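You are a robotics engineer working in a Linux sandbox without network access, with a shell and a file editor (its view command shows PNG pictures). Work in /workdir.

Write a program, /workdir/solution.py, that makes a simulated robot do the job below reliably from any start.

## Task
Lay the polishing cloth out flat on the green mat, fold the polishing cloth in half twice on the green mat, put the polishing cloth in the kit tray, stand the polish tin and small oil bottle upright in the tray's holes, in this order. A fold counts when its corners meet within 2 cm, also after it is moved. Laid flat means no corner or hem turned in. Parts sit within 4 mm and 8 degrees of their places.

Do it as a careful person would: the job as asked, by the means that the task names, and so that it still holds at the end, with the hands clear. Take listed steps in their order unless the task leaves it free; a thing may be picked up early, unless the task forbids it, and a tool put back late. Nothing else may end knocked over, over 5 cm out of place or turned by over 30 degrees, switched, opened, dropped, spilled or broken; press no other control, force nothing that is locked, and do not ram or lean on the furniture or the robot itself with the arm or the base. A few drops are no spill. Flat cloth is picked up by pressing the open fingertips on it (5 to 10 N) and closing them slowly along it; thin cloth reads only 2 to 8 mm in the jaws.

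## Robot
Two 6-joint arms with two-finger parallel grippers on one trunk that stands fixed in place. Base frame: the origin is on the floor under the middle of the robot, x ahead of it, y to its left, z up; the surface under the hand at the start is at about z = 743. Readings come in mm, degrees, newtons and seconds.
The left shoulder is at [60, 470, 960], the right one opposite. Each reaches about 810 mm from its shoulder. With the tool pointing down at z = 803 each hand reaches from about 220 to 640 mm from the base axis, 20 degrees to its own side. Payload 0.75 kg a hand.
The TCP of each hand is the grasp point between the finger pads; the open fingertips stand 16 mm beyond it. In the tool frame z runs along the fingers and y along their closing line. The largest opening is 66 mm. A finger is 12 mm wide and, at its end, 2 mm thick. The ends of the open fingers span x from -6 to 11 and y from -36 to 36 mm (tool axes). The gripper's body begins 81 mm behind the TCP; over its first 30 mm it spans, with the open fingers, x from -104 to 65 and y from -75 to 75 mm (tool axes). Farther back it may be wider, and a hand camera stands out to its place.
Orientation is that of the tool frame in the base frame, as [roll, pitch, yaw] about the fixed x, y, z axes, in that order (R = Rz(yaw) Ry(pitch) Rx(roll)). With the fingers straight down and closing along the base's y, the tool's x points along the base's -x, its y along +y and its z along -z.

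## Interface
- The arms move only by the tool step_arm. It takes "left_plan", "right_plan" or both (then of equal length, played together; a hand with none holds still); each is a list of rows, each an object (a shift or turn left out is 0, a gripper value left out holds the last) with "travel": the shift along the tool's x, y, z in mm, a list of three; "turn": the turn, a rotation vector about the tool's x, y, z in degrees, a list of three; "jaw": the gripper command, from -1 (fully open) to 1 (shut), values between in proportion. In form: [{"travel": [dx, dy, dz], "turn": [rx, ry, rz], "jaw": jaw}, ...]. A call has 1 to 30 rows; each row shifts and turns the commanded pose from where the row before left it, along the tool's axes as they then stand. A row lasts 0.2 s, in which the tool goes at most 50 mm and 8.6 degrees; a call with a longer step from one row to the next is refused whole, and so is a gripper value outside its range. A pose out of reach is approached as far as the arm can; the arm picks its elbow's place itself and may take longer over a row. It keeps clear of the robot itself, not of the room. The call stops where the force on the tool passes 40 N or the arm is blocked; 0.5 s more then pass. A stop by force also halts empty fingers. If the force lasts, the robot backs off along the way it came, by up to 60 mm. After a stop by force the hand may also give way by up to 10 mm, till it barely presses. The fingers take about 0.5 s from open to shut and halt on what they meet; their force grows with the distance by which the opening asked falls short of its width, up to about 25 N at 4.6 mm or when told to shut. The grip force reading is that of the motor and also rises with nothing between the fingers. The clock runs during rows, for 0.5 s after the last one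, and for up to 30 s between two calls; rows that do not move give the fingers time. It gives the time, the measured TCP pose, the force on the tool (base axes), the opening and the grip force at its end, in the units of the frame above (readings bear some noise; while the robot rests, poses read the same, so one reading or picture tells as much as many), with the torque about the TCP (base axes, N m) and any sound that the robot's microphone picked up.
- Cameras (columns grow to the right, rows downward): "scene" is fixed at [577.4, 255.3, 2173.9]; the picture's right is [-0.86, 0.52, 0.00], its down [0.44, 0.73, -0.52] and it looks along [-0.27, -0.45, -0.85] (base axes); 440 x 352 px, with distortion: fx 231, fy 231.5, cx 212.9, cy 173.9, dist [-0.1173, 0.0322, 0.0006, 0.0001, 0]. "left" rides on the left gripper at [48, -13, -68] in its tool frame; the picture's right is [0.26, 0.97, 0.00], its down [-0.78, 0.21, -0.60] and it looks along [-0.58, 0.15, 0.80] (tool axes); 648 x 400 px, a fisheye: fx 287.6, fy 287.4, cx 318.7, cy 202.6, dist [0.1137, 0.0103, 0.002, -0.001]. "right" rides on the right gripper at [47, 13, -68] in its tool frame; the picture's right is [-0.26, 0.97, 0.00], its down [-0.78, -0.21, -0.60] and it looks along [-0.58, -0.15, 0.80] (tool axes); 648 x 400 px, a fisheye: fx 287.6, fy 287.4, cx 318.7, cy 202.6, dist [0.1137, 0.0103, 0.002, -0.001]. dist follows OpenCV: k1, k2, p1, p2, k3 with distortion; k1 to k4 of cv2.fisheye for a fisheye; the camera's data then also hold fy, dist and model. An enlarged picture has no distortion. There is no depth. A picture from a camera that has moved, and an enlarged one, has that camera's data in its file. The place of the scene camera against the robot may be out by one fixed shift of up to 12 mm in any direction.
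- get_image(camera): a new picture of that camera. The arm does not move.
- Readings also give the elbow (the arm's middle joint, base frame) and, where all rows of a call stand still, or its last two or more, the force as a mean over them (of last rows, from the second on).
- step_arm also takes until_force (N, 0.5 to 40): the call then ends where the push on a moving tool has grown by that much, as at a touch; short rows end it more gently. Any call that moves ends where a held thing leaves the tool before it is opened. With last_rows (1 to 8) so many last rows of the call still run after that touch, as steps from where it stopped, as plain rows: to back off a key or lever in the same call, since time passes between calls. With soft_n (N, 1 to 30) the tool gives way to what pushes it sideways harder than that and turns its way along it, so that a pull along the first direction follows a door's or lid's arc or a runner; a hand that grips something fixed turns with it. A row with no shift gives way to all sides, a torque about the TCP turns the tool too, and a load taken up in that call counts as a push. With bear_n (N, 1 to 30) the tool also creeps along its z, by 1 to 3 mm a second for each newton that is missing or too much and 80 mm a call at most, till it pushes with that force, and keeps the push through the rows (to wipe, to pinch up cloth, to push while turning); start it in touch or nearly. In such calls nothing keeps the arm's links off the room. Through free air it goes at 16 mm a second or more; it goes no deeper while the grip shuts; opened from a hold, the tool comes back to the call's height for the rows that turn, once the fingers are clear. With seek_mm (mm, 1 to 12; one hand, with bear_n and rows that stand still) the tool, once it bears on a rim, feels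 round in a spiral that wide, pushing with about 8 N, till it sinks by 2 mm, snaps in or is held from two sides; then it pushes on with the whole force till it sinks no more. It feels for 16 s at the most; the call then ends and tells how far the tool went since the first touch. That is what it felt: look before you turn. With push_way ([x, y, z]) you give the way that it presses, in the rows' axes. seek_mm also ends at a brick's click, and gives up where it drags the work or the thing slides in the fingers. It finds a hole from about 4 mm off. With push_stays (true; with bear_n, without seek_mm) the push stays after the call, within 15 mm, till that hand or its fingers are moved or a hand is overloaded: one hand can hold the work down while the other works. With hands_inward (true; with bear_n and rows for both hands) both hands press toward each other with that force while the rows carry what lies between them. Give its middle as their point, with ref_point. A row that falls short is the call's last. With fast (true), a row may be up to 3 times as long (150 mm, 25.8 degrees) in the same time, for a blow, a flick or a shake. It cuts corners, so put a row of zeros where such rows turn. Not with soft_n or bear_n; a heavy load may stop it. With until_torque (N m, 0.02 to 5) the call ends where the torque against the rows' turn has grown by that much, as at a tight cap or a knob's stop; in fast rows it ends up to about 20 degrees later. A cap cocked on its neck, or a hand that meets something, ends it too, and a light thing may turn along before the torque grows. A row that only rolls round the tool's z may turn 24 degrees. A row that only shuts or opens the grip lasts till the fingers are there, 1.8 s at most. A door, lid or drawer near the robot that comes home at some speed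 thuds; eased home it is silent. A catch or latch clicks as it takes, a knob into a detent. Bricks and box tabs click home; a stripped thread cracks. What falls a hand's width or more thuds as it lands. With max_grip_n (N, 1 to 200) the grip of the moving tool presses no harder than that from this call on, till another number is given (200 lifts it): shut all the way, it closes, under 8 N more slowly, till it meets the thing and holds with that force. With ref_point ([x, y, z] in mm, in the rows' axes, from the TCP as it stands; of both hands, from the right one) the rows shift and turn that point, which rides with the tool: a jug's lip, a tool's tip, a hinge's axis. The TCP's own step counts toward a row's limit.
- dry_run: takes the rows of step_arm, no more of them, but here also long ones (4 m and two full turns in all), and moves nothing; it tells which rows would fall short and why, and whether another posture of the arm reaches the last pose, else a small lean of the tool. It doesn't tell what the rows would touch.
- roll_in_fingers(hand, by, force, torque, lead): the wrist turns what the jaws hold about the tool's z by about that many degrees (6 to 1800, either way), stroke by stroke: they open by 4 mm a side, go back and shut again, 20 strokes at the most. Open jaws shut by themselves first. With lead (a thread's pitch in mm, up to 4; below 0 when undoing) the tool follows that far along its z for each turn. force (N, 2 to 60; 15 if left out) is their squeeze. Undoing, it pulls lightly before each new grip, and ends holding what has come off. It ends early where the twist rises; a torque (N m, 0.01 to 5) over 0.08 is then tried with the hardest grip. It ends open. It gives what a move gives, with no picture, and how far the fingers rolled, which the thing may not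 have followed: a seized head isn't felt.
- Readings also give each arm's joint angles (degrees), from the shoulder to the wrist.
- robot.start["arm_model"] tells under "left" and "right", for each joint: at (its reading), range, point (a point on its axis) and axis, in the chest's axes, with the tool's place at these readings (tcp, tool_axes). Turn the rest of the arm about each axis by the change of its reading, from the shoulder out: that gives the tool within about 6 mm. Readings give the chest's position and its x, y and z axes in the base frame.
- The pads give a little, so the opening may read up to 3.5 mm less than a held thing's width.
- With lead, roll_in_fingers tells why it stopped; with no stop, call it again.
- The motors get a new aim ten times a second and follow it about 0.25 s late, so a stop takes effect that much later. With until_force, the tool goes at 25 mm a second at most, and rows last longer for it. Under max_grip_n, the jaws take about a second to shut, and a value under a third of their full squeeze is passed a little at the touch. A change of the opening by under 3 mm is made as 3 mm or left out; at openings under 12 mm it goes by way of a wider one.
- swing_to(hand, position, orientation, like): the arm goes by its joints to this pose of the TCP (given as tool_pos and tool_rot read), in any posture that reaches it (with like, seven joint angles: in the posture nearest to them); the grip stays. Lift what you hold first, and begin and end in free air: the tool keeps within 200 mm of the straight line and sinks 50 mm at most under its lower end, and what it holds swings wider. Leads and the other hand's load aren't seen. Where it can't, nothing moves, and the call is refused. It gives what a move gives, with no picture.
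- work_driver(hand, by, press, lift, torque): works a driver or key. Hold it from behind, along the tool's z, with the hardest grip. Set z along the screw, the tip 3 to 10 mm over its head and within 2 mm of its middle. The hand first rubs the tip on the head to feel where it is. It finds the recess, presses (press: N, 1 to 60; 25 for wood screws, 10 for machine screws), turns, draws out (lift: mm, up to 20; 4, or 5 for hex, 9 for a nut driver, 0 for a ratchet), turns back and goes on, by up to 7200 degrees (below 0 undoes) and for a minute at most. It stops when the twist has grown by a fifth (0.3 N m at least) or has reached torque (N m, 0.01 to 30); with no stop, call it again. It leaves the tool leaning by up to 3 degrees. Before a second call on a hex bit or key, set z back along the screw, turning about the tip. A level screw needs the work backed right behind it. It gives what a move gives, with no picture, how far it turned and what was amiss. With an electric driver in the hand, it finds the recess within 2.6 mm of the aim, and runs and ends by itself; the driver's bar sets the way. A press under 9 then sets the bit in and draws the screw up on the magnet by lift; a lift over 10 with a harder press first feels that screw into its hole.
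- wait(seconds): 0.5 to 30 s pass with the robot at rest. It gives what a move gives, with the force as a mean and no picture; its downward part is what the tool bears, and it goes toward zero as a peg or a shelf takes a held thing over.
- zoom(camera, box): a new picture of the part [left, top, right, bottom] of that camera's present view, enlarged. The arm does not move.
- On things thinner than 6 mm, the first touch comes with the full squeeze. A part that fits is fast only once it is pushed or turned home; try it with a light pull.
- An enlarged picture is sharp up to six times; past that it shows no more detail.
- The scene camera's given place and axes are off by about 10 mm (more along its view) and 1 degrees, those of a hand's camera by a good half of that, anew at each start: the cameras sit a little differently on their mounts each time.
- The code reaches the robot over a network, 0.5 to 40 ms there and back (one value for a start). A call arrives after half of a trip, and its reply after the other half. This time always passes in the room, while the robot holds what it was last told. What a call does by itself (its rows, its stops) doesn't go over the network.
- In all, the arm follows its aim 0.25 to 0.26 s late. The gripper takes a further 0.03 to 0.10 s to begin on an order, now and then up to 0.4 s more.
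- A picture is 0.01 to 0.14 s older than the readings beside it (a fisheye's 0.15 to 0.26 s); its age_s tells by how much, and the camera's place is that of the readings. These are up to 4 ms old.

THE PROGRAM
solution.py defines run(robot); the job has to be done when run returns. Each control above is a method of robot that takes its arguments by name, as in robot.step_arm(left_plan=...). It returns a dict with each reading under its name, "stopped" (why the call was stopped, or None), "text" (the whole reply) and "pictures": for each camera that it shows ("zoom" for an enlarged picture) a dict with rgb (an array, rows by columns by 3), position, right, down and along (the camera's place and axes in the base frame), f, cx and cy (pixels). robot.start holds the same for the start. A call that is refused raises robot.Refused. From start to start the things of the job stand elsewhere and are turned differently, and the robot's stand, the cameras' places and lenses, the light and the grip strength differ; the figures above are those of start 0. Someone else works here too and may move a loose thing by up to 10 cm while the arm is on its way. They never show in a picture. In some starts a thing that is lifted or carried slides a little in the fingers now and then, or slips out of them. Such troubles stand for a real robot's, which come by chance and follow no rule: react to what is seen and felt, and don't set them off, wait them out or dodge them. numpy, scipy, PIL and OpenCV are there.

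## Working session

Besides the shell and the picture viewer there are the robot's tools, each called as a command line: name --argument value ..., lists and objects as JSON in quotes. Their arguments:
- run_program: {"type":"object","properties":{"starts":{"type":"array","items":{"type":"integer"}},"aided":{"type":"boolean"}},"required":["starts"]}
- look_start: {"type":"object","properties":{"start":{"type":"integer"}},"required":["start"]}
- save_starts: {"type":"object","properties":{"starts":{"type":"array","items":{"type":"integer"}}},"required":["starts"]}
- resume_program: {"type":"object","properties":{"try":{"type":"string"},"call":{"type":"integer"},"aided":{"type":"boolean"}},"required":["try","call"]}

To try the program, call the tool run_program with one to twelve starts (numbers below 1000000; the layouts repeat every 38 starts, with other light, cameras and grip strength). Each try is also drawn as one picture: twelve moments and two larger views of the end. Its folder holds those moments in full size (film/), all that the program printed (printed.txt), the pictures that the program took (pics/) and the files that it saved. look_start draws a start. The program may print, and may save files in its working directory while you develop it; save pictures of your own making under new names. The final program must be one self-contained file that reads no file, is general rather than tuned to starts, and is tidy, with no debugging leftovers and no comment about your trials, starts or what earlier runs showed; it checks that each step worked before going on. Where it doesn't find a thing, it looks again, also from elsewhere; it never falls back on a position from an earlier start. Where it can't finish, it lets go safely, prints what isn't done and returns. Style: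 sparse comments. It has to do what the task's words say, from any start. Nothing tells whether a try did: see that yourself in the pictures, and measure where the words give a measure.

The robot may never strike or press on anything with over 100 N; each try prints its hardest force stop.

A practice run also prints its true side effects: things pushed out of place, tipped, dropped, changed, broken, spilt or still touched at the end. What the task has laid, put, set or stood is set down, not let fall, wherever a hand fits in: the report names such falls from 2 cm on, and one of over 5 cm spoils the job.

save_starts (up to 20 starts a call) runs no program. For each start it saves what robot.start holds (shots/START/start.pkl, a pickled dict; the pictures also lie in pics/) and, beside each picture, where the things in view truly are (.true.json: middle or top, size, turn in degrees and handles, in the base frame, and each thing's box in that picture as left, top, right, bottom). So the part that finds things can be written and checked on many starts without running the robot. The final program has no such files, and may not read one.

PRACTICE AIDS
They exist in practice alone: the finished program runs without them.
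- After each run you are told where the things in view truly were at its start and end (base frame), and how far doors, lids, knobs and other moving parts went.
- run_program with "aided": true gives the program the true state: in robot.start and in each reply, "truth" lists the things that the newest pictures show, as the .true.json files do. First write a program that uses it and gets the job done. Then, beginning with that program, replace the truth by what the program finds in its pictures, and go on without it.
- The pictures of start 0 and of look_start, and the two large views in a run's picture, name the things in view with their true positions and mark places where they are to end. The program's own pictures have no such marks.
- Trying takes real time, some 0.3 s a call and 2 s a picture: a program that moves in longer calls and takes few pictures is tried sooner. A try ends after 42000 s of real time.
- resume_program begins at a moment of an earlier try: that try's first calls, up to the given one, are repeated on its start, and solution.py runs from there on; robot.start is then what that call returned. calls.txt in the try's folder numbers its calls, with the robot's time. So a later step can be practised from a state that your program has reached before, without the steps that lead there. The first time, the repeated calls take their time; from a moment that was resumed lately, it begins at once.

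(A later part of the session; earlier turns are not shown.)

```bash
cd /workdir; wc -l src/*.py; cat src/f_cloth.py
```

```text
  152 src/a_geometry.py
  187 src/b_arm.py
  172 src/c_view.py
  357 src/d_rig.py
  219 src/e_clothsight.py
  482 src/f_cloth.py
  107 src/g_kitsight.py
  178 src/h_kit.py
 1854 total
# ---------------------------------------------------------------- handling the cloth

# a pinch: how far its middle lies inside the edge, the jaws' gap before and after, and the force on the mat
Bite = collections.namedtuple("Bite", "depth gap hold press")
HEM = Bite(2.5, 20.0, 0.0, 7.0)
TOP_LAYER = Bite(20.0, 30.0, 0.0, 4.0)
CREASE = Bite(13.0, 30.0, 0.0, 3.5)
ALL_LAYERS = Bite(9.0, 46.0, 0.0, 10.0)
# a fold: the bearing from the lower half to the upper, the hands' tilts, how far the cloth hangs below them,
# and the place and bearing with which it ends
Fold = collections.namedtuple("Fold", "lengthwise tilts hang centre turn")


def bar_poses(rows, grips):
    """Poses of hands that hold the ends of a line; rows: x, y, z, bearing, length, pitch."""
    rows = np.reshape(rows, (-1, 6))
    turns = rot_z(rows[:, 3]) @ turn_about(0, rows[:, 5])
    return {hand: frame(rows[:, :3] + SIDE[hand] * rows[:, 4:5] / 2 * turns[:, :, 0], turns @ grips[hand])
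            for hand in HANDS}


class ClothWork:
    """Looks at the cloth, spreads it, folds it and packs it."""

    TRIES = 16
    PITCH = -35
    FIN = 8
    HOLD = 5.2
    PACK_PITCH = -35
    # how far from a corner its hem is pinched
    EAR = 28.0
    # the skew left in the open cloth, since the bottom layer falls back a little in the second fold
    BIAS = 4.0
    # the way of a crease that is laid down with all layers trailing taut: distance to go and height, in hangs
    DESCENT = [(1.57, 1.22), (1.55, 1.02), (1.15, 0.89), (0.87, 0.79), (0.48, 0.55), (0.23, 0.34), (0.07, 0.14), (0, 0)]

    def __init__(self, rig):
        self.rig = rig
        self.arms = rig.arms
        self.extent = box_of((0, 0), MAT_HALF - 40)
        self.side = 1 if rig.front[1] > 0 else -1
        self.place = self.best_place()
        strip = np.clip(rig.front + [-5, -42 * self.side], [100, 175] - MAT_HALF, MAT_HALF - [100, 175])
        self.folds = (Fold(0, (6, -6), 150, strip, 0),
                      Fold(90 * self.side, 24 * self.side + np.array([12, -12]), 135,
                           rig.front + [10, -35 * self.side], 20 * self.side))
        self.bite = HEM

    def survey(self):
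        """The cloth as both hands see it."""
        rig = self.rig
        for spare in (2, 1, 0):
            poses = {hand: arm.home for hand, arm in self.arms.items()}
            for hand in ("right", "left", "right"):
                pose = rig.lookout(hand, self.extent, partner=poses[OTHER[hand]])
                poses[hand] = poses[hand] if pose is None else pose
            rig.swing(poses, dict.fromkeys(HANDS, FULL_GAP))
            views = {hand: rig.look(hand) for hand in HANDS}
            centre = self.extent.mean(0)
            sheets = {hand: ClothMap(view, centre) for hand, view in views.items()}
            if min(sheet.area for sheet in sheets.values()) < 3000:
                self.extent = box_of(centre / 2, MAT_HALF + 60)
                continue
            aimed, self.extent = self.extent, hull_of(Patch(list(sheets.values())).ring, 15)
            missed = max(rig.hidden(hand, poses[hand][None], self.extent, self.arms[OTHER[hand]].goal) for hand in HANDS)
            if missed == 0 or norm(hull_of(aimed, 0) - self.extent).mean() < 25 or not spare:
                return Patch([ClothMap(rig.zoom(hand, views[hand], hull_of(sheet.points(), 25)), centre)
                              for hand, sheet in sheets.items()])
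        raise Failure("the polishing cloth was not found")

    def pinch_options(self, hand, point, inward, turn=0.0, tilt=None):
        """The poses for a pinch at a point with the jaws closing along inward, and their costs.

        The wrist is to have room for a turn afterwards. With a tilt asked for, the jaws keep square and level."""
        arm, yaw = self.arms[hand], bearing(inward) - 90
        skew, roll, leeway = (30, 1.5, 45) if tilt is None else (0, 0, 15)
        flips, skews, tilts = (a.ravel() for a in np.meshgrid([1, -1], np.arange(-skew, skew + 1, 10), np.arange(-42, 43, 6)))
        yaws = yaw + 90 * (1 - flips) + skews
        points = point + 4 * np.sign(tilts)[:, None] * heading(yaws)
        poses = frame(np.c_[points, 1 + 6 * np.abs(np.sin(np.radians(tilts)))],
                      rot_vec(at(roll * heading(yaw), 0)) @ rot_z(yaws) @ rot_y(180 - tilts))
        twists = wrap(yaws - arm.outward(point)) + np.c_[[0, turn + arm.outward(point) + SIDE[hand] * 55]]
        spare = arm.high[1] - arm.solve(poses)[:, 1]
        costs = ((flips * tilts - (tilt or 0)) / leeway) ** 2 + (skews / 35) ** 2 + ((twists / 160) ** 8).sum(0)
        costs += (np.maximum(12 - spare, 0) / 16) ** 2
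        ok = self.rig.clear_above(hand, poses) & (spare > 1.5)
        return poses[ok], costs[ok]

    def best_option(self, aims):
        """The cost and the poses of the best pinch by one hand or both; no poses if there is none."""
        poses, costs = zip(*(self.pinch_options(hand, *aim) for hand, aim in aims.items()))
        total = sum(np.ix_(*costs))
        picks = np.unravel_index(np.argsort(total, None)[:3000], total.shape)
        ok = np.ones(len(picks[0]), bool)
        if len(aims) == 2:
            ok = self.rig.apart({hand: self.arms[hand].solve(T)[i] for hand, T, i in zip(aims, poses, picks)}) > 10
        if not ok.any():
            return np.inf, None
        best = tuple(i[np.argmax(ok)] for i in picks)
        return total[best], {hand: T[i] for hand, T, i in zip(aims, poses, best)}

    def pinch(self, poses, edges, ways, bite):
        """Presses the open fingertips on hems and closes them, so that each hand holds some cloth.

        Each hand has a point of its edge and the way inward, or a corner and also the way along the hem.
        A hand that fails tries again with a deeper bite."""
        rig, empty, gap = self.rig, dict(poses), bite.gap

        def above(height):
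            return {hand: shifted(T, height * UP) for hand, T in empty.items()}

        rig.withdraw([hand for hand in HANDS if hand not in poses])
        rig.swing(above(65), dict.fromkeys(poses, gap))
        for deeper, roll in ((0, 0), (1, 3), (3, -3), (5, 1)):
            gap += deeper
            for hand, pose in empty.items():
                edge, inward = self.find_edge(hand, edges[hand], ways[hand]), ways[hand][0]
                options = frame(pose[:3, 3] + at(edge - edges[hand] + deeper / 2 * inward, 0),
                                rot_vec(at(-roll * perp(inward), 0)) @ pose[:3, :3] @ rot_y([0, 4, -4, 8, -8]))
                margins = self.arms[hand].margin(shifted(options, at(4 * inward, 0)))
                if margins.max() < -1:
                    raise Failure("a hem was out of reach")
                empty[hand], edges[hand] = options[np.argmax(np.minimum(margins, 2))], edge
            rig.move(above(16), 70, dict.fromkeys(empty, gap), rest=1, close=True)
            rig.trim(empty)
            rig.move(above(0), 30, close=True)
            self.scoop(empty, ways, gap, bite.hold, bite.press)
            empty = {hand: T for hand, T in empty.items() if self.arms[hand].gap < 0.9}
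            if not empty:
                break
            rig.move({hand: shifted(self.arms[hand].target, -12 * UP) for hand in empty}, 50, close=True)
            rig.jaws(empty, [14, gap])
            rig.move({hand: [above(12)[hand], above(55)[hand]] for hand in empty}, 80, close=True)
        if empty or not self.holding(poses):
            raise Failure("the fingers did not take the cloth")

    def scoop(self, poses, ways, gap, hold, press):
        """Closes the jaws on the mat with the inner fingers all but standing still, and lifts the hands a little."""
        rig, share = self.rig, np.arange(1, 13) / 12
        strides = {hand: at(0.4 * gap * T[:2, 1] * np.round(T[:2, 1] @ ways[hand][0]), 0) for hand, T in poses.items()}
        joints = {hand: self.arms[hand].solve(np.array([shifted(T, k * strides[hand]) for k in share])) for hand, T in poses.items()}
        rig.jaws(poses, [gap] * 2, [press / 2, press])
        rig.follow(joints, dict.fromkeys(poses, gap + (hold - gap) * share[1::2].repeat(2)), press)
        rig.jaws(poses, [hold] * 3, [press, press, 0])
        rig.move({hand: shifted(T, strides[hand] + 20 * UP) for hand, T in poses.items()}, 60, close=True)

    def rub(self, ways, gaps):
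        """Presses the fingertips on the cloth and takes them through these poses and gaps."""
        rig = self.rig

        def above(height, row=0):
            return {hand: shifted(way[row], height * UP) for hand, way in ways.items()}

        rig.swing(above(50), dict.fromkeys(ways, gaps[0]))
        rig.move(above(16), 70, rest=1, close=True)
        rig.trim(ways)
        rig.move(above(0), 30, close=True)
        rig.jaws(ways, [gaps[0]] * 2, [2.5, 5])
        rig.follow({hand: self.arms[hand].solve(way) for hand, way in ways.items()}, dict.fromkeys(ways, gaps), 5)
        rig.move(above(50, -1), 70, close=True)

    def stroke(self, poses, ends, inwards):
        """Pins the cloth with the inner fingertips, smooths it out with the outer ones, and presses these on the ends."""
        ways, gaps, rolls = {}, np.r_[10:65:6, 64, 64, 64, 64], np.r_[8:3.2:10j, 3.2, 0.5, 0.5, 0.5]
        for hand, T in poses.items():
            sense = np.sign(T[:2, 1] @ inwards[hand])
            turns = rot_vec(np.outer(sense * rolls, at(perp(T[:2, 1]), 0))) @ T[:3, :3]
            pin = at(ends[hand] + sense * (gaps[-1] + 7) * T[:2, 1], T[2, 3])
            ways[hand] = frame(pin - sense * 0.55 * gaps[:, None] * turns[:, :, 1], turns)
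        self.rub(ways, gaps)

    def stretch(self, patch):
        """Draws the ends of the open cloth's shorter diagonal apart, and toward their places on the mat."""
        skew = patch.skew + self.BIAS * self.side
        corners = dict(zip(HANDS, sorted(patch.corners[int(skew > 0)::2], key=lambda corner: -corner[1])))
        gain, aims, slides = abs(skew) / 2 + 4.3, {}, {}
        limit = 30 * (self.misfits(patch)[1] > 0.7)
        for hand, corner in corners.items():
            half = (corner - corners[OTHER[hand]]) / 2
            slides[hand] = np.clip(self.place + norm(half) * unit(np.sign(half)) - corner, -limit, limit) + gain * unit(half)
            aims[hand] = corner - 45 * unit(half) + slides[hand] / 2, perp(unit(half))
        _, poses = self.best_option(aims)
        if poses:
            self.rub({hand: np.array([shifted(T, at(share * slides[hand], 0)) for share in np.r_[-0.5:0.5:7j, 0.5]])
                      for hand, T in poses.items()}, np.full(8, 20))

    def smooth(self, corners, ways):
        """Strokes out the kinks that pinches leave beside corners."""
        for ear, slant in ((self.EAR, 0), (7, 0.6)):
            ends = {hand: corners[hand] + ear * ways[hand][1] for hand in corners}
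            inwards = {hand: unit([1, slant] @ ways[hand]) for hand in corners}
            _, poses = self.best_option({hand: (ends[hand] + 36 * inwards[hand], inwards[hand]) for hand in corners})
            if poses:
                self.stroke(poses, ends, inwards)

    def find_edge(self, hand, guess, ways):
        """The hem or corner below a hand, where its own camera shows it; else the guess."""
        sheet = ClothMap(self.rig.look(hand), guess)
        corner = sheet.corner(guess, ways, 20) if len(ways) == 2 else None
        guess = guess if corner is None else corner
        return guess + (sheet.border(guess + 24 * sum(ways[1:]), ways[0], 20) or 0) * ways[0]

    def holding(self, hands=HANDS):
        return all(0.3 < self.arms[hand].gap < 15 for hand in hands)

    def carry(self, ways, speed, ease=True):
        """Takes the hands, with the cloth in them, along their ideal ways."""
        poses = self.rig.steer(ways)
        for _ in range(5):
            stop = self.rig.move(poses, speed, ease=ease)
            # the robot also reports a loss where cloth merely settles in the jaws
            if "left the tool" not in stop or not self.holding(ways):
                break
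            done = np.argmin(sum(norm((T - self.arms[hand].pose)[:, :3, 3]) for hand, T in poses.items()))
            poses = {hand: T[done:] for hand, T in poses.items()}
        if stop or not self.holding(ways):
            raise Failure("the cloth slipped, or an arm was stopped")

    def attempt(self, step, *arguments):
        """Runs a step and leaves the hands free, whatever comes of it; tells whether it worked."""
        try:
            step(*arguments)
            return True
        except Failure as failure:
            print("Trying again:", failure)
            return False
        finally:
            self.let_down()

    def let_down(self):
        """Draws what the hands still hold out on the mat, and frees them."""
        holders = [hand for hand in HANDS if self.holding([hand])]
        shut = [hand for hand in HANDS if hand not in holders and self.arms[hand].gap < 15]
        if shut:
            self.rig.jaws(shut, [HEM.gap])
        if holders:
            self.rig.withdraw([hand for hand in HANDS if hand not in holders])
            points = np.array([self.arms[hand].target[:3, 3] for hand in holders])
            middle = points.mean(0)
            end = self.place + [np.ptp(points[:, 0]) / 2 - 90, 170 * np.mean([SIDE[hand] for hand in holders])]
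            shift = at((end - middle[:2]) * min(middle[2] / 250, 1), 15 - middle[2])
            with contextlib.suppress(Failure):
                self.carry({hand: shifted(self.arms[hand].target, shift) for hand in holders}, 120)
            self.release(holders, -np.eye(2)[0] * (middle[2] > 50))
        if holders or shut:
            self.extent = box_of((0, 0), MAT_HALF - 40)

    def release(self, hands, onward):
        """Opens the jaws, keeping the lower fingertip at its height, and draws them off the cloth."""
        rig = self.rig
        poses = {hand: self.arms[hand].target for hand in hands}
        gaps = np.array([14, 20, 26, 26, 26])
        rig.follow({hand: self.arms[hand].solve(np.array([shifted(T, at(onward * gap / 5, 1 + gap / 2 * abs(T[2, 1]))) for gap in gaps]))
                    for hand, T in poses.items()}, dict.fromkeys(hands, gaps))
        rig.move(rig.steer({hand: [shifted(self.arms[hand].target, at(26 * onward, z)) for z in (3, 60)] for hand in hands}), 70, close=True)

    def best_place(self):
        """The place on the mat for the open cloth's middle from which the hands best take its far corners."""
        free, wanted = MAT_HALF - CLOTH / 2 - [20, 16], self.rig.front - [15, 22 * self.side]

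        def cost(place):
            options = [self.pinch_options(hand, place + [CLOTH / 2 + slack, SIDE[hand] * (CLOTH / 2 - self.EAR)], heading(180))
                       for hand in HANDS for slack in (-4, 8)]
            return norm(place - wanted) / 100 + min(sum(costs.min(initial=5) for _, costs in options), 9)

        return min(np.clip(wanted, -free, free) + np.outer(np.arange(0, 90, 15), [0, -self.side]), key=cost)

    @property
    def bar(self):
        """The line between the hands, as a row for bar_poses."""
        left, right = (self.arms[hand].target[:3, 3] for hand in HANDS)
        return np.r_[(left + right) / 2, 90 + wrap(bearing(left - right) - 90), norm(left - right), 0]

    def hem_pinch(self, views, shunned, bite, flip):
        """The pinch of the best stretch of hem at both ends, how the hands sit on it, and its length.

        With flip, the cloth is to come down on its other face."""
        choices = []
        for spots in views:
            first, last, length, worth = spots.runs()
            fresh = np.prod([1 - 0.6 * (norm(spots.points - p) < 15) for p in [(1e3, 1e3), *shunned]], 0)
            ease = {hand: fresh * np.interp(norm(spots.points - arm.root), [590, 660, 715], [1, 0.85, 0])
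                    for hand, arm in self.arms.items()}
            for sense, ends in ((1, (first, last)), (-1, (last, first)))[int(flip):]:
                turns = wrap(90 - bearing(spots.points[ends[0]] - spots.points[ends[1]]))
                score = worth * ease["left"][ends[0]] * ease["right"][ends[1]] * np.interp(np.abs(turns), [0, 95, 120], [1, 0.85, 0])
                for _ in range(5):
                    k = np.argmax(score)
                    holds = {hand: spots.hold(i[k], sense * SIDE[hand]) for hand, i in zip(HANDS, ends)}
                    choices.append((score[k], sense, holds, length[k]))
                    score = score * (np.abs(first - first[k]) + np.abs(last - last[k]) > 8)
        for score, sense, holds, length in sorted(choices, key=lambda choice: -choice[0]):
            edges, ways = ({hand: hold[k] for hand, hold in holds.items()} for k in (0, 1))
            yaws = {hand: bearing(sense * perp(ways[hand][0])) for hand in HANDS}
            cost, poses = self.best_option({
                hand: (edges[hand] + [bite.depth, self.EAR][:len(ways[hand])] @ ways[hand], ways[hand][0], wrap(90 - yaw))
                for hand, yaw in yaws.items()})
            if cost < 2.5 and score > 0.02:
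                return (poses, edges, ways, bite), {hand: rot_z(-yaws[hand]) @ T[:3, :3] for hand, T in poses.items()}, length
        return None

    def lay_out(self, pinch, grips, length):
        """Hangs the cloth by a hem, draws that taut, and lays the cloth down toward the robot."""
        self.pinch(*pinch)
        end = self.place - [CLOTH / 2 - 16, 0]
        first, span = self.bar, max(min(length, 270) - 20, self.bar[4] - 10)
        aside = max(abs(end[1] - arm.root[1]) for arm in self.arms.values()) - span / 2
        reach = np.sqrt(np.interp(span, [120, 250], [720, 755]) ** 2 - aside ** 2)
        start = np.array([min(end[0] + 410, self.arms["left"].root[0] + reach), end[1]])
        top = np.r_[start, CLOTH + 35, 90, span, 0]
        share = np.linspace(0, 1, 9)[1:, None] ** [1.8, 1, 0.7, 1, 1, 1]
        self.carry(bar_poses(first + share * (top - first), grips), 150)
        taut = span
        while span < taut + 10 and span < 400:
            span += 22
            self.carry(bar_poses([*top[:4], span, 0], grips), 60, False)
            taut = norm((self.arms["left"].pose - self.arms["right"].pose)[:3, 3])
        hang = np.hypot(CLOTH, CLOTH - min(taut + 20, CLOTH)) + max(taut - CLOTH, 0) / 2
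        way = [(start[0] - 5, min(hang + 5, top[2]), 0), (start[0] - 100, hang - 45, 0), (end[0] + 55, 32, -35), (end[0], 11, -35)]
        self.carry(bar_poses([(x, end[1], z, 90, taut + 2, pitch) for x, z, pitch in way], grips), 110)
        self.release(HANDS, np.array([-1.0, 0.0]))
        self.extent = box_of(self.place, [CLOTH / 2 + 15] * 2)

    def corner_pinch(self, views, shunned):
        """The best pinch by one hand, at a corner if there is one."""
        choices = []
        for spots, (hand, arm) in itertools.product(views, self.arms.items()):
            score = (0.02 + spots.grade) * (0.3 + ndimage.maximum_filter1d(spots.corner, 11, mode="wrap"))
            score *= np.prod([1 - 0.6 * (norm(spots.points - p) < 15) for p in [(1e3, 1e3), *shunned]], 0)
            score *= np.interp(norm(spots.points - arm.root), [400, 590, 700], [1, 0.9, 0])
            for i in np.argsort(-score)[:12:4]:
                _, poses = self.best_option({hand: (spots.points[i] + HEM.depth * spots.inward[i], spots.inward[i])})
                if poses:
                    choices.append((score[i], hand, poses[hand], spots.points[i], spots.inward[[i]]))
        if not choices:
            raise Failure("the polishing cloth is out of reach")
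        return max(choices, key=lambda choice: choice[0])[1:]

    def trail(self, hand, pose, edge, ways, bite):
        """Hangs the cloth from one hand and draws it out along the mat, to bring other hems to light."""
        arm = self.arms[hand]
        self.pinch({hand: pose}, {hand: edge}, {hand: ways}, bite)
        points = [at(edge, 250), at(arm.root + 700 * unit(self.place + [40, 0] - arm.root), 440),
                  at(self.place + [-90, SIDE[hand] * 150], 75)]
        self.carry({hand: [hand_pose(p, arm.outward(p)) for p in points]}, 150)

    def unpack(self, patch, tray):
        """Takes the cloth out of the tray again, by its top layer."""
        corner = np.argmax(patch.hemmed + np.roll(patch.hemmed, 1))
        point = patch.centre + 0.55 * (patch.corners[corner] - patch.centre)
        inside = np.clip((apply(np.linalg.inv(tray), at(point, 0)) - WELL)[:2], 50 - WELL_HALF, WELL_HALF - 50)
        point = apply(tray, WELL + at(inside, TRAY_FLOOR + 5))
        hand = self.rig.nearer(point)
        yaw = self.arms[hand].outward(point)
        with self.rig.touching("tray"):
            self.trail(hand, hand_pose(point, yaw), point[:2], heading([yaw + 90]), TOP_LAYER)

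    def turn_out(self, patch):
        """Pushes up a corner that lies turned in."""
        k = np.argmax(patch.blunt)
        inward = unit(patch.centre - patch.corners[k])
        end = patch.corners[k] + (1.4 * patch.stray - 33) * inward
        hand = HANDS[int(inward[1] > 0)]
        _, poses = self.best_option({hand: (end + 36 * inward, inward)})
        if poses:
            self.rig.withdraw([OTHER[hand]])
            self.stroke(poses, {hand: end}, {hand: inward})

    def neaten(self, patch):
        """Smooths the corners of the open cloth and pulls it square; returns it as it then lies."""
        if patch.stray > 22:
            self.attempt(self.turn_out, patch)
        for way in (heading(0), heading(180)):
            self.attempt(self.smooth, *patch.hem_ends(way))
        for _ in range(5):
            if max(self.misfits(patch)) > 1:
                self.attempt(self.stretch, patch)
            patch = self.survey()
            if max(self.misfits(patch)) < 1 or patch.unevenness > 1.5:
                break
        return patch

    def misfits(self, patch):
        """Two numbers that are below 1 if the open cloth lies square, and in its place."""
        return abs(patch.skew + self.BIAS * self.side) / 4.5, (np.abs(patch.corners - self.place).max() - CLOTH / 2) / 24

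    def spread(self):
        """Works the cloth till it lies flat on the mat."""
        shunned, areas = [], []
        for attempt in range(self.TRIES):
            patch = self.survey()
            is_open = patch.area > 0.93 * CLOTH ** 2 and patch.unevenness < 4.5
            if is_open and patch.blunt.max() < max(patch.stray, 12):
                patch = self.neaten(patch)
            flat = patch.unevenness < 1 + 0.03 * attempt
            if flat and (np.abs(patch.ring) < MAT_HALF + 3).all():
                return patch
            views = [Spots(*patch.sheets), Spots(*patch.sheets[::-1])]
            areas.append(patch.area / CLOTH ** 2)
            stuck = len(areas) > 2 and max(areas[-2:]) < min(areas[-3] + 0.04, 0.75)
            plan = None if stuck else self.hem_pinch(views, shunned, self.bite, is_open and not flat)
            if plan is None:
                plan = self.corner_pinch(views, shunned)
                self.attempt(self.trail, *plan, HEM)
                areas, shunned = [], [*shunned, plan[2]]
            elif self.attempt(self.lay_out, *plan):
                shunned = []
            else:
                areas, shunned = [], [*shunned, *plan[0][1].values()]
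            self.bite = HEM
        raise Failure("the polishing cloth could not be laid flat")

    def take_crease(self, patch, fold):
        """Pinches the cloth at both ends of the crease to be; returns how the hands sit on it."""
        side = np.argmax(patch.inward @ heading(fold.lengthwise))
        lengthwise = perp(unit(patch.inward[side - 1] - patch.inward[side - 3]))
        edges, ways = ({hand: values[side - 2 + SIDE[hand]] for hand in HANDS}
                       for values in (patch.middles, patch.inward[:, None]))
        _, poses = self.best_option({hand: (edges[hand] + CREASE.depth * ways[hand][0], lengthwise, fold.turn - fold.lengthwise, tilt)
                                     for hand, tilt in zip(HANDS, fold.tilts)})
        if not poses:
            raise Failure("the middle of the cloth is out of reach")
        self.pinch(poses, edges, ways, CREASE)
        return {hand: rot_z(-self.bar[3]) @ T[:3, :3] for hand, T in poses.items()}

    def deepen(self):
        """Draws the pinched crease up into a fin and takes that lower down, so that the inner layer is held too."""
        poses = {hand: arm.target for hand, arm in self.arms.items()}
        self.rig.move({hand: shifted(T, self.FIN * UP) for hand, T in poses.items()}, 60, close=True)
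        self.rig.jaws(HANDS, [14, 26, 26])
        self.rig.move({hand: shifted(T, -15 * UP) for hand, T in poses.items()}, 50, close=True)
        self.rig.jaws(HANDS, [18, 12.5, *[self.HOLD] * 3])

    def lay_fold(self, grips, fold):
        """Lifts the crease till the halves hang side by side, and lays them down; returns the cloth as it then lies."""
        first = self.bar
        rows = [(*fold.centre + (CLOTH / 4 + 3 + (short - 1) * fold.hang) * heading(fold.turn), 11 + rise * (fold.hang - 11),
                 90 + fold.turn, first[4] + 1, self.PITCH) for short, rise in self.DESCENT]
        for row in ((*first[:2], fold.hang + 35, *first[3:]), rows[0]):
            self.carry(bar_poses(row, grips), 90)
            self.rig.pause(1.0)
        self.carry(bar_poses(rows[1:], grips), 60)
        self.release(HANDS, -1.5 * heading(fold.turn))
        self.extent = box_of(fold.centre, np.abs(rot_z(fold.turn)[:2, :2]) @ [CLOTH / 4, first[4] / 2] + 30)
        self.bite = TOP_LAYER
        return self.survey()

    def pack(self, patch, tray):
        """Draws the folded cloth by the middle of its last fold over the tray's rim into the well."""
        rig, well = self.rig, apply(tray, WELL)[:2]
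        hand = rig.nearer(well)
        side = np.argmax(patch.inward[:, 0])
        edge, inward = patch.middles[side], patch.inward[side]
        _, poses = self.best_option({hand: (edge + ALL_LAYERS.depth * inward, inward, 90, 0)})
        if not poses:
            raise Failure("the folded cloth is out of reach")
        self.pinch(poses, {hand: edge}, {hand: inward[None]}, ALL_LAYERS)
        grip = rot_z(-bearing(-inward)) @ self.arms[hand].target[:3, :3]
        across = tray[:2, 1] * np.sign(tray[:2, 1] @ (well - patch.centre))
        bends = np.array([patch.centre, patch.centre - 70 * inward, well - 0.85 * norm(well - patch.centre) * across, well - 120 * across, well])
        track = BPoly(bends[:, None], [0, 1])
        share = np.linspace(0, 1, 12)[1:]
        ahead = unit(track(share, 1))
        points = track(share) + (norm(edge - patch.centre) - 24) * ahead
        runs, marks = (points - points[-1]) @ across, [-450, -255, -175, -60, 0]
        heights = np.interp(runs, marks, [30, 57, 105, 100, TRAY_FLOOR + 16])
        # with the fingertips leading, the layers stay equally taut
        pitches = np.interp(runs, marks, [-15, *[self.PACK_PITCH] * 3, -15])
        with rig.touching("tray"):
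            try:
                self.carry({hand: frame(np.c_[points, heights], rot_z(bearing(ahead)) @ rot_y(pitches) @ grip)}, 120)
            finally:
                self.release([hand], 0.4 * across)

    def in_tray(self, tray):
        """The cloth as it lies in the tray, or None."""
        well = apply(tray, WELL)
        hand = self.rig.nearer(well)
        self.rig.withdraw([OTHER[hand]])
        view = self.rig.inspect(hand, box_of(well, WELL_HALF))
        sheet = view and ClothMap(view, well)
        return Patch([sheet]) if sheet and sheet.area > 3000 else None
```

```bash
cd /workdir; cat src/d_rig.py
```

```text
# ---------------------------------------------------------------- moving and looking

class Rig:
    """Both arms and their cameras."""

    # the upper front edge of the robot's plate, and the upper front left corner of its trunk
    PLATE_EDGE = np.array([186.0, 0.0, 838.0])
    TRUNK_CORNER = np.array([108.0, 100.0, 1500.0])
    LEANS = np.moveaxis(np.mgrid[-90:91:6.0, -90:91:6.0], 0, -1)

    def __init__(self, robot):
        self.robot = robot
        self.arms = {hand: Arm(hand, robot.start) for hand in HANDS}
        self.lenses = {hand: Lens(robot.start["pictures"][hand]) for hand in HANDS}
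        self.calibration = Calibration(self.arms)
        self.casts = {}
        self.things = {}
        self.at_rest = True

    @property
    def front(self):
        """The spot before the robot where both hands work best."""
        return (self.arms["left"].root + self.arms["right"].root) / 2 + [370, 0]

    def nearer(self, point):
        return min(HANDS, key=lambda hand: norm(self.arms[hand].root - point[:2]))

    @contextlib.contextmanager
    def touching(self, name):
        """Lets the hands come close to this thing for a while."""
        thing = self.things.pop(name)
        try:
            yield
        finally:
            self.things[name] = thing

    def send(self, joints, gaps=None, **options):
        """Plays rows of joint commands; tells why the robot stopped short of their end, if it did."""
        paths = {hand: np.vstack([self.arms[hand].command, rows]) for hand, rows in joints.items()}
        parts = np.ceil(leg_lengths({hand: self.arms[hand].tool(path) for hand, path in paths.items()}, 48, 8.2))
        marks = np.concatenate([[0], *(row + np.arange(1, count + 1) / count for row, count in enumerate(parts))])
        plans = {}
        for hand, path in paths.items():
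            tools = self.arms[hand].tool(np.transpose([np.interp(marks, np.arange(len(path)), q) for q in path.T]))
            plans[hand] = [{"travel": step[:3, 3].round(6).tolist(), "turn": vec_rot(step[:3, :3]).round(6).tolist()}
                           for step in np.linalg.inv(tools[:-1]) @ tools[1:]]
            if gaps and hand in gaps:
                openings = np.atleast_1d(gaps[hand])
                for row, gap in zip(plans[hand], np.interp(marks[1:] - 1, np.arange(len(openings)), openings)):
                    row["jaw"] = float(1 - 2 * gap / FULL_GAP)
            self.arms[hand].command = path[-1]
        for first in range(0, len(marks) - 1, 30):
            reply = self.read(self.robot.step_arm(
                **{hand + "_plan": plan[first:first + 30] for hand, plan in plans.items()}, **options))
            if reply["stopped"] or "out of reach" in reply["text"]:
                self.anchor(joints)
                return reply["stopped"] or "out of reach"
        return ""

    def read(self, reply, at_rest=False):
        self.at_rest = at_rest
        for arm in self.arms.values():
            arm.read(reply)
        return reply

    def pause(self, seconds):
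        self.read(self.robot.wait(seconds=seconds), at_rest=True)

    def anchor(self, hands):
        """Holds the hands where they are, by a command that does not build on the ones before."""
        for hand in hands:
            arm = self.arms[hand]
            arm.goal, arm.lead = arm.joints.copy(), np.zeros(6)
            arm.command = arm.aim(arm.goal, 0)
            tool = arm.tool(arm.command)
            angles = Rotation.from_matrix(tool[:3, :3]).as_euler("xyz", degrees=True)
            try:
                self.read(self.robot.swing_to(hand=hand, position=tool[:3, 3].tolist(),
                                              orientation=angles.tolist(), like=arm.posture))
            except self.robot.Refused:
                arm.command = arm.joints.copy()

    def follow(self, joints, gaps=None, press=0.0):
        """Follows joint paths; gaps and press may change from row to row."""
        return self.send({hand: [self.arms[hand].aim(*row) for row in zip(path, np.broadcast_to(press, len(path)))]
                          for hand, path in joints.items()}, gaps)

    def jaws(self, hands, gaps, press=0.0):
        """Takes the jaws through these gaps, with the hands standing still."""
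        return self.follow({hand: [self.arms[hand].goal] * len(gaps) for hand in hands}, dict.fromkeys(hands, gaps), press)

    def room(self, hand, joints):
        """Clearance of an arm from the bench, the robot's own plate and the things about."""
        arm = self.arms[hand]
        balls = arm.balls(joints)
        plate = apply(arm.base, self.PLATE_EDGE)
        gaps = [balls[..., 2:, 2] - arm.RADII[2:], norm(np.maximum((balls - plate)[..., ::2], 0)) - arm.RADII]
        trunk = (arm.base[:2, 3], self.TRUNK_CORNER[:2], self.TRUNK_CORNER[2] + arm.base[2, 3])
        for centre, half, top in (trunk, *self.things.values()):
            outside = np.concatenate([np.abs(balls[..., :2] - centre) - half, balls[..., 2:] - top], -1)
            gaps.append(norm(np.maximum(outside, 0)) - arm.RADII)
        return np.concatenate(gaps, -1).min(-1)

    def apart(self, joints):
        """Clearance between the arms; one that is not named stands still."""
        left, right = (arm.balls(joints.get(hand, arm.goal)) for hand, arm in self.arms.items())
        radii = Arm.RADII + Arm.BERTHS
        return (norm(left[..., :, None, :] - right[..., None, :, :]) - radii - radii[:, None]).min((-1, -2))

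    def feasible(self, poses, slack=0.0):
        """Which of the hands' poses are within reach and clear of everything."""
        joints = {hand: self.arms[hand].solve(T) for hand, T in poses.items()}
        ok = self.apart(joints) > 10 - 5 * slack
        for hand, T in poses.items():
            ok = ok & (self.arms[hand].margin(T) > -slack) & (self.room(hand, joints[hand]) > 6 - 3 * slack)
        return ok

    def clear_above(self, hand, poses):
        """Which poses the hand can go straight down to, with the other one at rest."""
        away = {OTHER[hand]: self.arms[OTHER[hand]].home}
        return np.all([self.feasible({hand: shifted(poses, z * UP), **away}) for z in (-2, 65)], 0)

    def move(self, ways, speed=150.0, gaps=None, rest=0, ease=False, close=False):
        """Moves the hands together along straight lines through their lists of poses.

        A close move is a short one that is meant to come near things."""
        ways = {hand: [self.arms[hand].target, *np.reshape(way, (-1, 4, 4))] for hand, way in ways.items()}
        times = np.r_[0, np.cumsum(leg_lengths(ways, 0.2 * speed, 6))]
        count = int(np.ceil(times[-1])) + 3 * ease
        pace = np.minimum(np.minimum(np.arange(count), np.arange(count)[::-1]) + 1, 4 if ease else 1)
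        ticks = np.r_[np.cumsum(pace) / pace.sum(), np.ones(rest)] * times[-1]
        poses = {hand: along(way, np.interp(ticks, times, np.arange(len(times)))) for hand, way in ways.items()}
        if not close and not self.feasible({hand: T[min(2, count - 1):] for hand, T in poses.items()}, slack=3).all():
            raise Failure("a move was out of reach or in the way of something")
        return self.follow({hand: self.arms[hand].solve(T) for hand, T in poses.items()}, gaps)

    def settle(self, hand, pose, tolerance):
        """Comes down to a pose aslant, so that the joints' friction repeats, till the hand is there."""
        arm = self.arms[hand]
        for _ in range(4):
            self.move({hand: [shifted(pose, at(6 * heading(arm.outward(pose[:3, 3]) + 90), 14)), pose]}, 45, close=True)
            self.trim([hand])
            if norm((arm.pose - pose)[:2, 3]) < tolerance:
                return

    def seek(self, hand):
        """Lets the robot feel for a hole with what the hand holds."""
        self.send({hand: [self.arms[hand].command] * 3}, bear_n=6, seek_mm=5)
        self.anchor([hand])

    def strains(self, hand, ideal, partner=None):
        """Costs of a grid of leans from an ideal pose, and the grid's two axes.

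        With the other hand's fingertips at partner, leaning about the line to it is cheap."""
        arm, point = self.arms[hand], ideal[:3, 3]
        line = heading(arm.outward(point)) if partner is None else (partner - point)[:2]
        axes = unit([at(line, 0), at(perp(line), 0)])
        poses = frame(point, rot_vec(self.LEANS.reshape(-1, 2) @ axes) @ ideal[:3, :3])
        joints = arm.solve(poses)
        if partner is None:
            spare = self.apart({hand: joints}) - 20
        else:
            spare = norm(line) / 2 - 7 - ((arm.balls(joints) - point) @ axes[0] + arm.RADII)[:, :len(arm.BALLS)].max(1)
        short = np.maximum([4 - arm.margin(poses, roll=False), 6 - self.room(hand, joints) / 2, -spare / 2], 0).sum(0)
        costs = norm(self.LEANS / [70, 70 if partner is None else 40]) ** 2
        return costs + 0.3 * short.reshape(costs.shape) ** 2, axes

    def leaning(self, hand, ideals, partners):
        """Poses near the ideal ones that lean smoothly, and no more than reach and room need."""
        costs, axes = zip(*(self.strains(hand, T, partner) for T, partner in zip(ideals, partners)))
        size = len(self.LEANS)
        totals = [(norm(self.LEANS) / 16) ** 2 + costs[0]]
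        steps = -(norm(self.LEANS[size // 2 - 2:size // 2 + 3, size // 2 - 2:size // 2 + 3]) / 16) ** 2
        for cost in costs[1:]:
            totals.append(ndimage.grey_erosion(totals[-1], structure=steps, mode="nearest") + cost)
        leans = []
        for total in totals[::-1]:
            step = (norm(self.LEANS - leans[-1]) / 16) ** 2 if leans else 0
            leans.append(self.LEANS.reshape(-1, 2)[np.argmin(total + step)])
        leans = ndimage.gaussian_filter1d(leans[::-1], 0.7, axis=0, mode="nearest")
        poses = frame(ideals[:, :3, 3], rot_vec(np.einsum("ni,nij->nj", leans, axes)) @ ideals[:, :3, :3])
        return self.arms[hand].within_limits(poses)

    def steer(self, ways):
        """Close-set poses along lists of ideal poses, leant to stay within reach."""
        ways = {hand: [self.arms[hand].target, *np.reshape(way, (-1, 4, 4))] for hand, way in ways.items()}
        counts = np.ceil(leg_lengths(ways, 22, 8))
        marks = np.concatenate([leg + np.arange(1, count + 1) / count for leg, count in enumerate(counts)])
        ideals = {hand: along(way, marks) for hand, way in ways.items()}
        return {hand: self.leaning(hand, T, ideals[OTHER[hand]][:, :3, 3] if len(ways) == 2 else [None] * len(T))
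                for hand, T in ideals.items()}

    def route(self, stages):
        """Joint paths through these stages, or None if they come too near something."""
        here = {hand: arm.goal for hand, arm in self.arms.items()}
        legs = []
        for stage in stages:
            count = 1
            for hand, end in stage.items():
                tools = self.arms[hand].chain(np.linspace(here[hand], end, 21))
                steps = np.linalg.inv(tools[:-1]) @ tools[1:]
                count = max(count, norm(steps[:, :3, 3]).max() / 1.9, norm(vec_rot(steps[:, :3, :3])).max() / 0.31)
            ticks = np.cumsum(np.r_[0, np.ones(int(count + 0.4)), 0.5, 0.15])[:, None]
            legs.append({hand: q + (stage.get(hand, q) - q) * ticks / ticks[-1] for hand, q in here.items()})
            here.update(stage)
        moving = {hand for stage in stages for hand in stage}
        joints = {hand: np.vstack([legs[0][hand][:1], *(leg[hand][1:] for leg in legs)]) for hand in moving}
        checks = [(self.apart(joints), 25)]
        for hand, path in joints.items():
            checks += [(self.room(hand, path), 25), (self.arms[hand].place(path)[:, 2, 3], 100)]
        if any(gaps.min() < min(wanted, gaps[0] - 5, max(gaps[-1] - 5, 0)) for gaps, wanted in checks):
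            return None
        return {hand: path[1:] for hand, path in joints.items()}

    def swing(self, poses, gaps=None, spare=1):
        """Moves the hands through free air by their joints, by a detour if need be."""
        ends = {hand: self.arms[hand].solve(pose) for hand, pose in poses.items()}
        homes = {hand: self.arms[hand].solve(self.arms[hand].home) for hand in poses}
        singly = [{hand: end} for hand, end in ends.items()]
        plans = [[ends], singly, singly[::-1]]
        for share in (0.15, 0.3, 0.6, 1.0):
            plans.append([{hand: share * homes[hand] + (1 - share) * (self.arms[hand].goal + end) / 2
                           for hand, end in ends.items()}, ends])
        for order in itertools.permutations(poses):
            backs = [{hand: np.r_[self.arms[hand].goal[0], homes[hand][1:5], self.arms[hand].goal[5]]} for hand in order]
            fronts = {hand: np.r_[end[0], homes[hand][1:5], end[5]] for hand, end in ends.items()}
            plans.append([*backs, fronts, *singly])
        for detours in np.random.default_rng(0).normal([0, -15, 10, 0, 0, 0], [12, 10, 20, 10, 10, 30], (80, 2, 6)):
            plans.append([{hand: np.clip(end + detour, self.arms[hand].low, self.arms[hand].high)
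                           for (hand, end), detour in zip(ends.items(), detours)}, ends])
        for stages in plans:
            joints = self.route(stages)
            if joints:
                if not self.follow(joints, gaps):
                    return self.trim(joints, 0.5)
                if spare:
                    return self.swing(poses, gaps, spare - 1)
                raise Failure("an arm was stopped on its way")
        raise Failure("no clear way for the arms")

    def withdraw(self, hands=HANDS):
        """Raises the hands and takes them to their places of rest."""
        low = {hand: self.arms[hand] for hand in hands if self.arms[hand].target[2, 3] < 60}
        if low:
            self.move(self.steer({hand: shifted(arm.target, UP * (70 - arm.target[2, 3])) for hand, arm in low.items()}), close=True)
        away = {hand: self.arms[hand].home for hand in hands if not np.allclose(self.arms[hand].target, self.arms[hand].home, atol=1)}
        if away:
            self.swing(away)

    def trim(self, hands, share=1.0):
        """After a move in free air, makes up for what the hands fell short by."""
        for hand in hands:
            arm = self.arms[hand]
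            arm.bias = np.clip(arm.bias + share * (arm.goal - arm.joints), -1.5, 1.5)

    def look(self, hand, learn=True):
        """A picture from a hand; where the mat is in it, the calibration learns from it."""
        arm = self.arms[hand]
        if not self.at_rest:
            self.pause(0.5)
        picture = self.robot.get_image(camera=hand)["pictures"][hand]
        view = View(picture, arm.pose @ arm.eye, self.casts.get(hand))
        known = len(self.calibration.shots[hand])
        found = learn and fit_grid(view, *((15, 5) if known < 4 else (4, 1)))
        if not found:
            return view
        pose, covariance = found
        self.casts[hand] = view.cast
        shifts = fit_cells(view, pose, 300 if known < 1 else 60)
        strays = norm(shifts + pose[:2, 3] - view.pose[:2, 3])
        if len(shifts) == 1 and known < 4 or len(shifts) and known >= 3 and strays.min() < 7:
            view.pose = shifted(pose, at(shifts[np.argmin(strays)], 0))
            self.calibration.add(hand, view.pose, covariance)
            self.calibration.fit()
        return view

    def zoom(self, hand, view, points):
        """An enlarged picture of the part of a view, just taken, that holds these points."""
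        pixels = view.project(points)
        low, high = np.maximum(pixels.min(0), 0), np.minimum(pixels.max(0), view.lens.size)
        if (high - low).min() < 10:
            return view
        picture = self.robot.zoom(camera=hand, box=[int(x) for x in (*low, *high)])["pictures"]["zoom"]
        return View(picture, view.pose, view.cast)

    def viewpoint(self, hand, point, distance, yaw, slant, row=85):
        """Hand pose that shows the point in this picture row, looking along yaw at this slant."""
        arm, lens = self.arms[hand], self.lenses[hand]
        ray = arm.eye[:3, :3] @ lens.rays([lens.centre[0], row])
        right = unit(arm.eye[:3, 0] - ray * (ray @ arm.eye[:3, 0]))
        sight = hand_pose(point, yaw, slant)[..., :3, :3]
        R = sight @ np.array([np.cross(right, ray), right, ray])
        return frame(point - distance * sight[..., 2] - R @ arm.eye[:3, 3], R)

    def hidden(self, hand, poses, points, joints):
        """For each pose, the share of the points that its camera misses, with the other arm at joints."""
        arm, other, lens = self.arms[hand], self.arms[OTHER[hand]], self.lenses[hand]
        points = np.vstack([points, 0.4 * (points + np.roll(points, 1, 0)) + 0.2 * points.mean(0)])
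        eyes = (poses @ arm.eye)[:, None, :3, 3]
        sights = unit(points - eyes)
        rays = sights @ poses[:, :3, :3]
        outside = (np.abs(lens.pixels(rays @ arm.eye[:3, :3]) - lens.size / 2) > lens.size / 2 - 6).any(-1)
        jaws = arm.eye[:3, 3] + rays * ((np.sign(rays[..., 1:2]) * 32 - arm.eye[1, 3]) / rays[..., 1:2])
        fingers = (jaws[..., 2] < 3) & (np.abs(jaws[..., 0]) < 12 - 0.25 * jaws[..., 2])
        plate = apply(arm.base, self.PLATE_EDGE) - eyes
        ledge = sights[..., 0] * plate[..., 2] / sights[..., 2] < plate[..., 0]
        limbs = (norm(np.cross(other.balls(joints) - eyes[:, :, None], sights[:, :, None])) < other.RADII).any(-1)
        return (outside | fingers | ledge | limbs).mean(1)

    def lookout(self, hand, points, slant=0.0, partner=None):
        """A near pose from which the hand sees the points at about this slant, with the other hand at partner."""
        arm, other = self.arms[hand], self.arms[OTHER[hand]]
        centre = (points.min(0) + points.max(0)) / 2
        turns, slants, distances = (a.ravel() for a in np.mgrid[-45:46:15, 16:65:6, 220:561:40])
        poses = np.vstack([self.viewpoint(hand, centre, distances[:, None], arm.outward(centre) + turns, slants, row)
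                           for row in (90, 115, 140)])
        cost = np.tile(np.abs(slants - slant) + 0.3 * np.abs(turns) + distances / 10, 3)
        partner = other.target if partner is None else partner
        joints = {hand: arm.solve(poses), other.hand: other.solve(partner)}
        ok = (arm.margin(poses) > 1) & (self.room(hand, joints[hand]) > 25) & (self.apart(joints) > 35)
        if not ok.any():
            return None
        return poses[ok][np.argmin(cost[ok] + 250 * self.hidden(hand, poses[ok], points, joints[other.hand]))]

    def inspect(self, hand, points, slant=0.0):
        """Takes a hand to where it sees the points; returns an enlarged view of them, or None."""
        pose = self.lookout(hand, points, slant)
        if pose is None:
            return None
        self.swing({hand: pose}, {hand: FULL_GAP})
        return self.zoom(hand, self.look(hand), np.vstack([ring_of(p, 20, z) for p in points for z in (0, 60)]))

    def calibrate(self):
        """Looks at the mat from a spread of postures."""
        # x and y of the point looked at, distance, turn from the arm's direction, slant
        stations = [(0, 60, 450, 0, 22), (-40, 120, 380, 50, 15), (40, 130, 380, -45, 20),
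                    (-120, 170, 260, 85, 15), (60, 180, 260, 0, 35), (-130, 170, 240, -70, 15),
                    (-140, 170, 230, 0, -12), (-60, 100, 420, 20, 10), (0, 150, 330, -20, 30),
                    (-100, 150, 300, 40, 25), (-80, 140, 300, -50, 5)]
        for x, y, distance, turn, slant in stations:
            poses = {}
            for hand, arm in self.arms.items():
                point = np.array([x, SIDE[hand] * y, 0.0])
                options = self.viewpoint(hand, point, distance, arm.outward(point) + SIDE[hand] * turn,
                                         slant + np.arange(0, 30, 5))
                options = options[(arm.margin(options) > 0) & (self.room(hand, arm.solve(options)) > 15)]
                if len(options) and len(self.calibration.shots[hand]) < 7:
                    poses[hand] = options[0]
            if len(poses) == 2 and not self.feasible(poses):
                hand = min(HANDS, key=lambda h: -len(self.calibration.shots[h]))
                poses[hand] = self.arms[hand].home
            if poses and self.feasible(poses):
                self.swing(poses, dict.fromkeys(poses, FULL_GAP))
                for hand in poses:
                    self.look(hand)
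        if min(len(shots) for shots in self.calibration.shots.values()) < 4:
            raise Failure("the green mat was not found")
```

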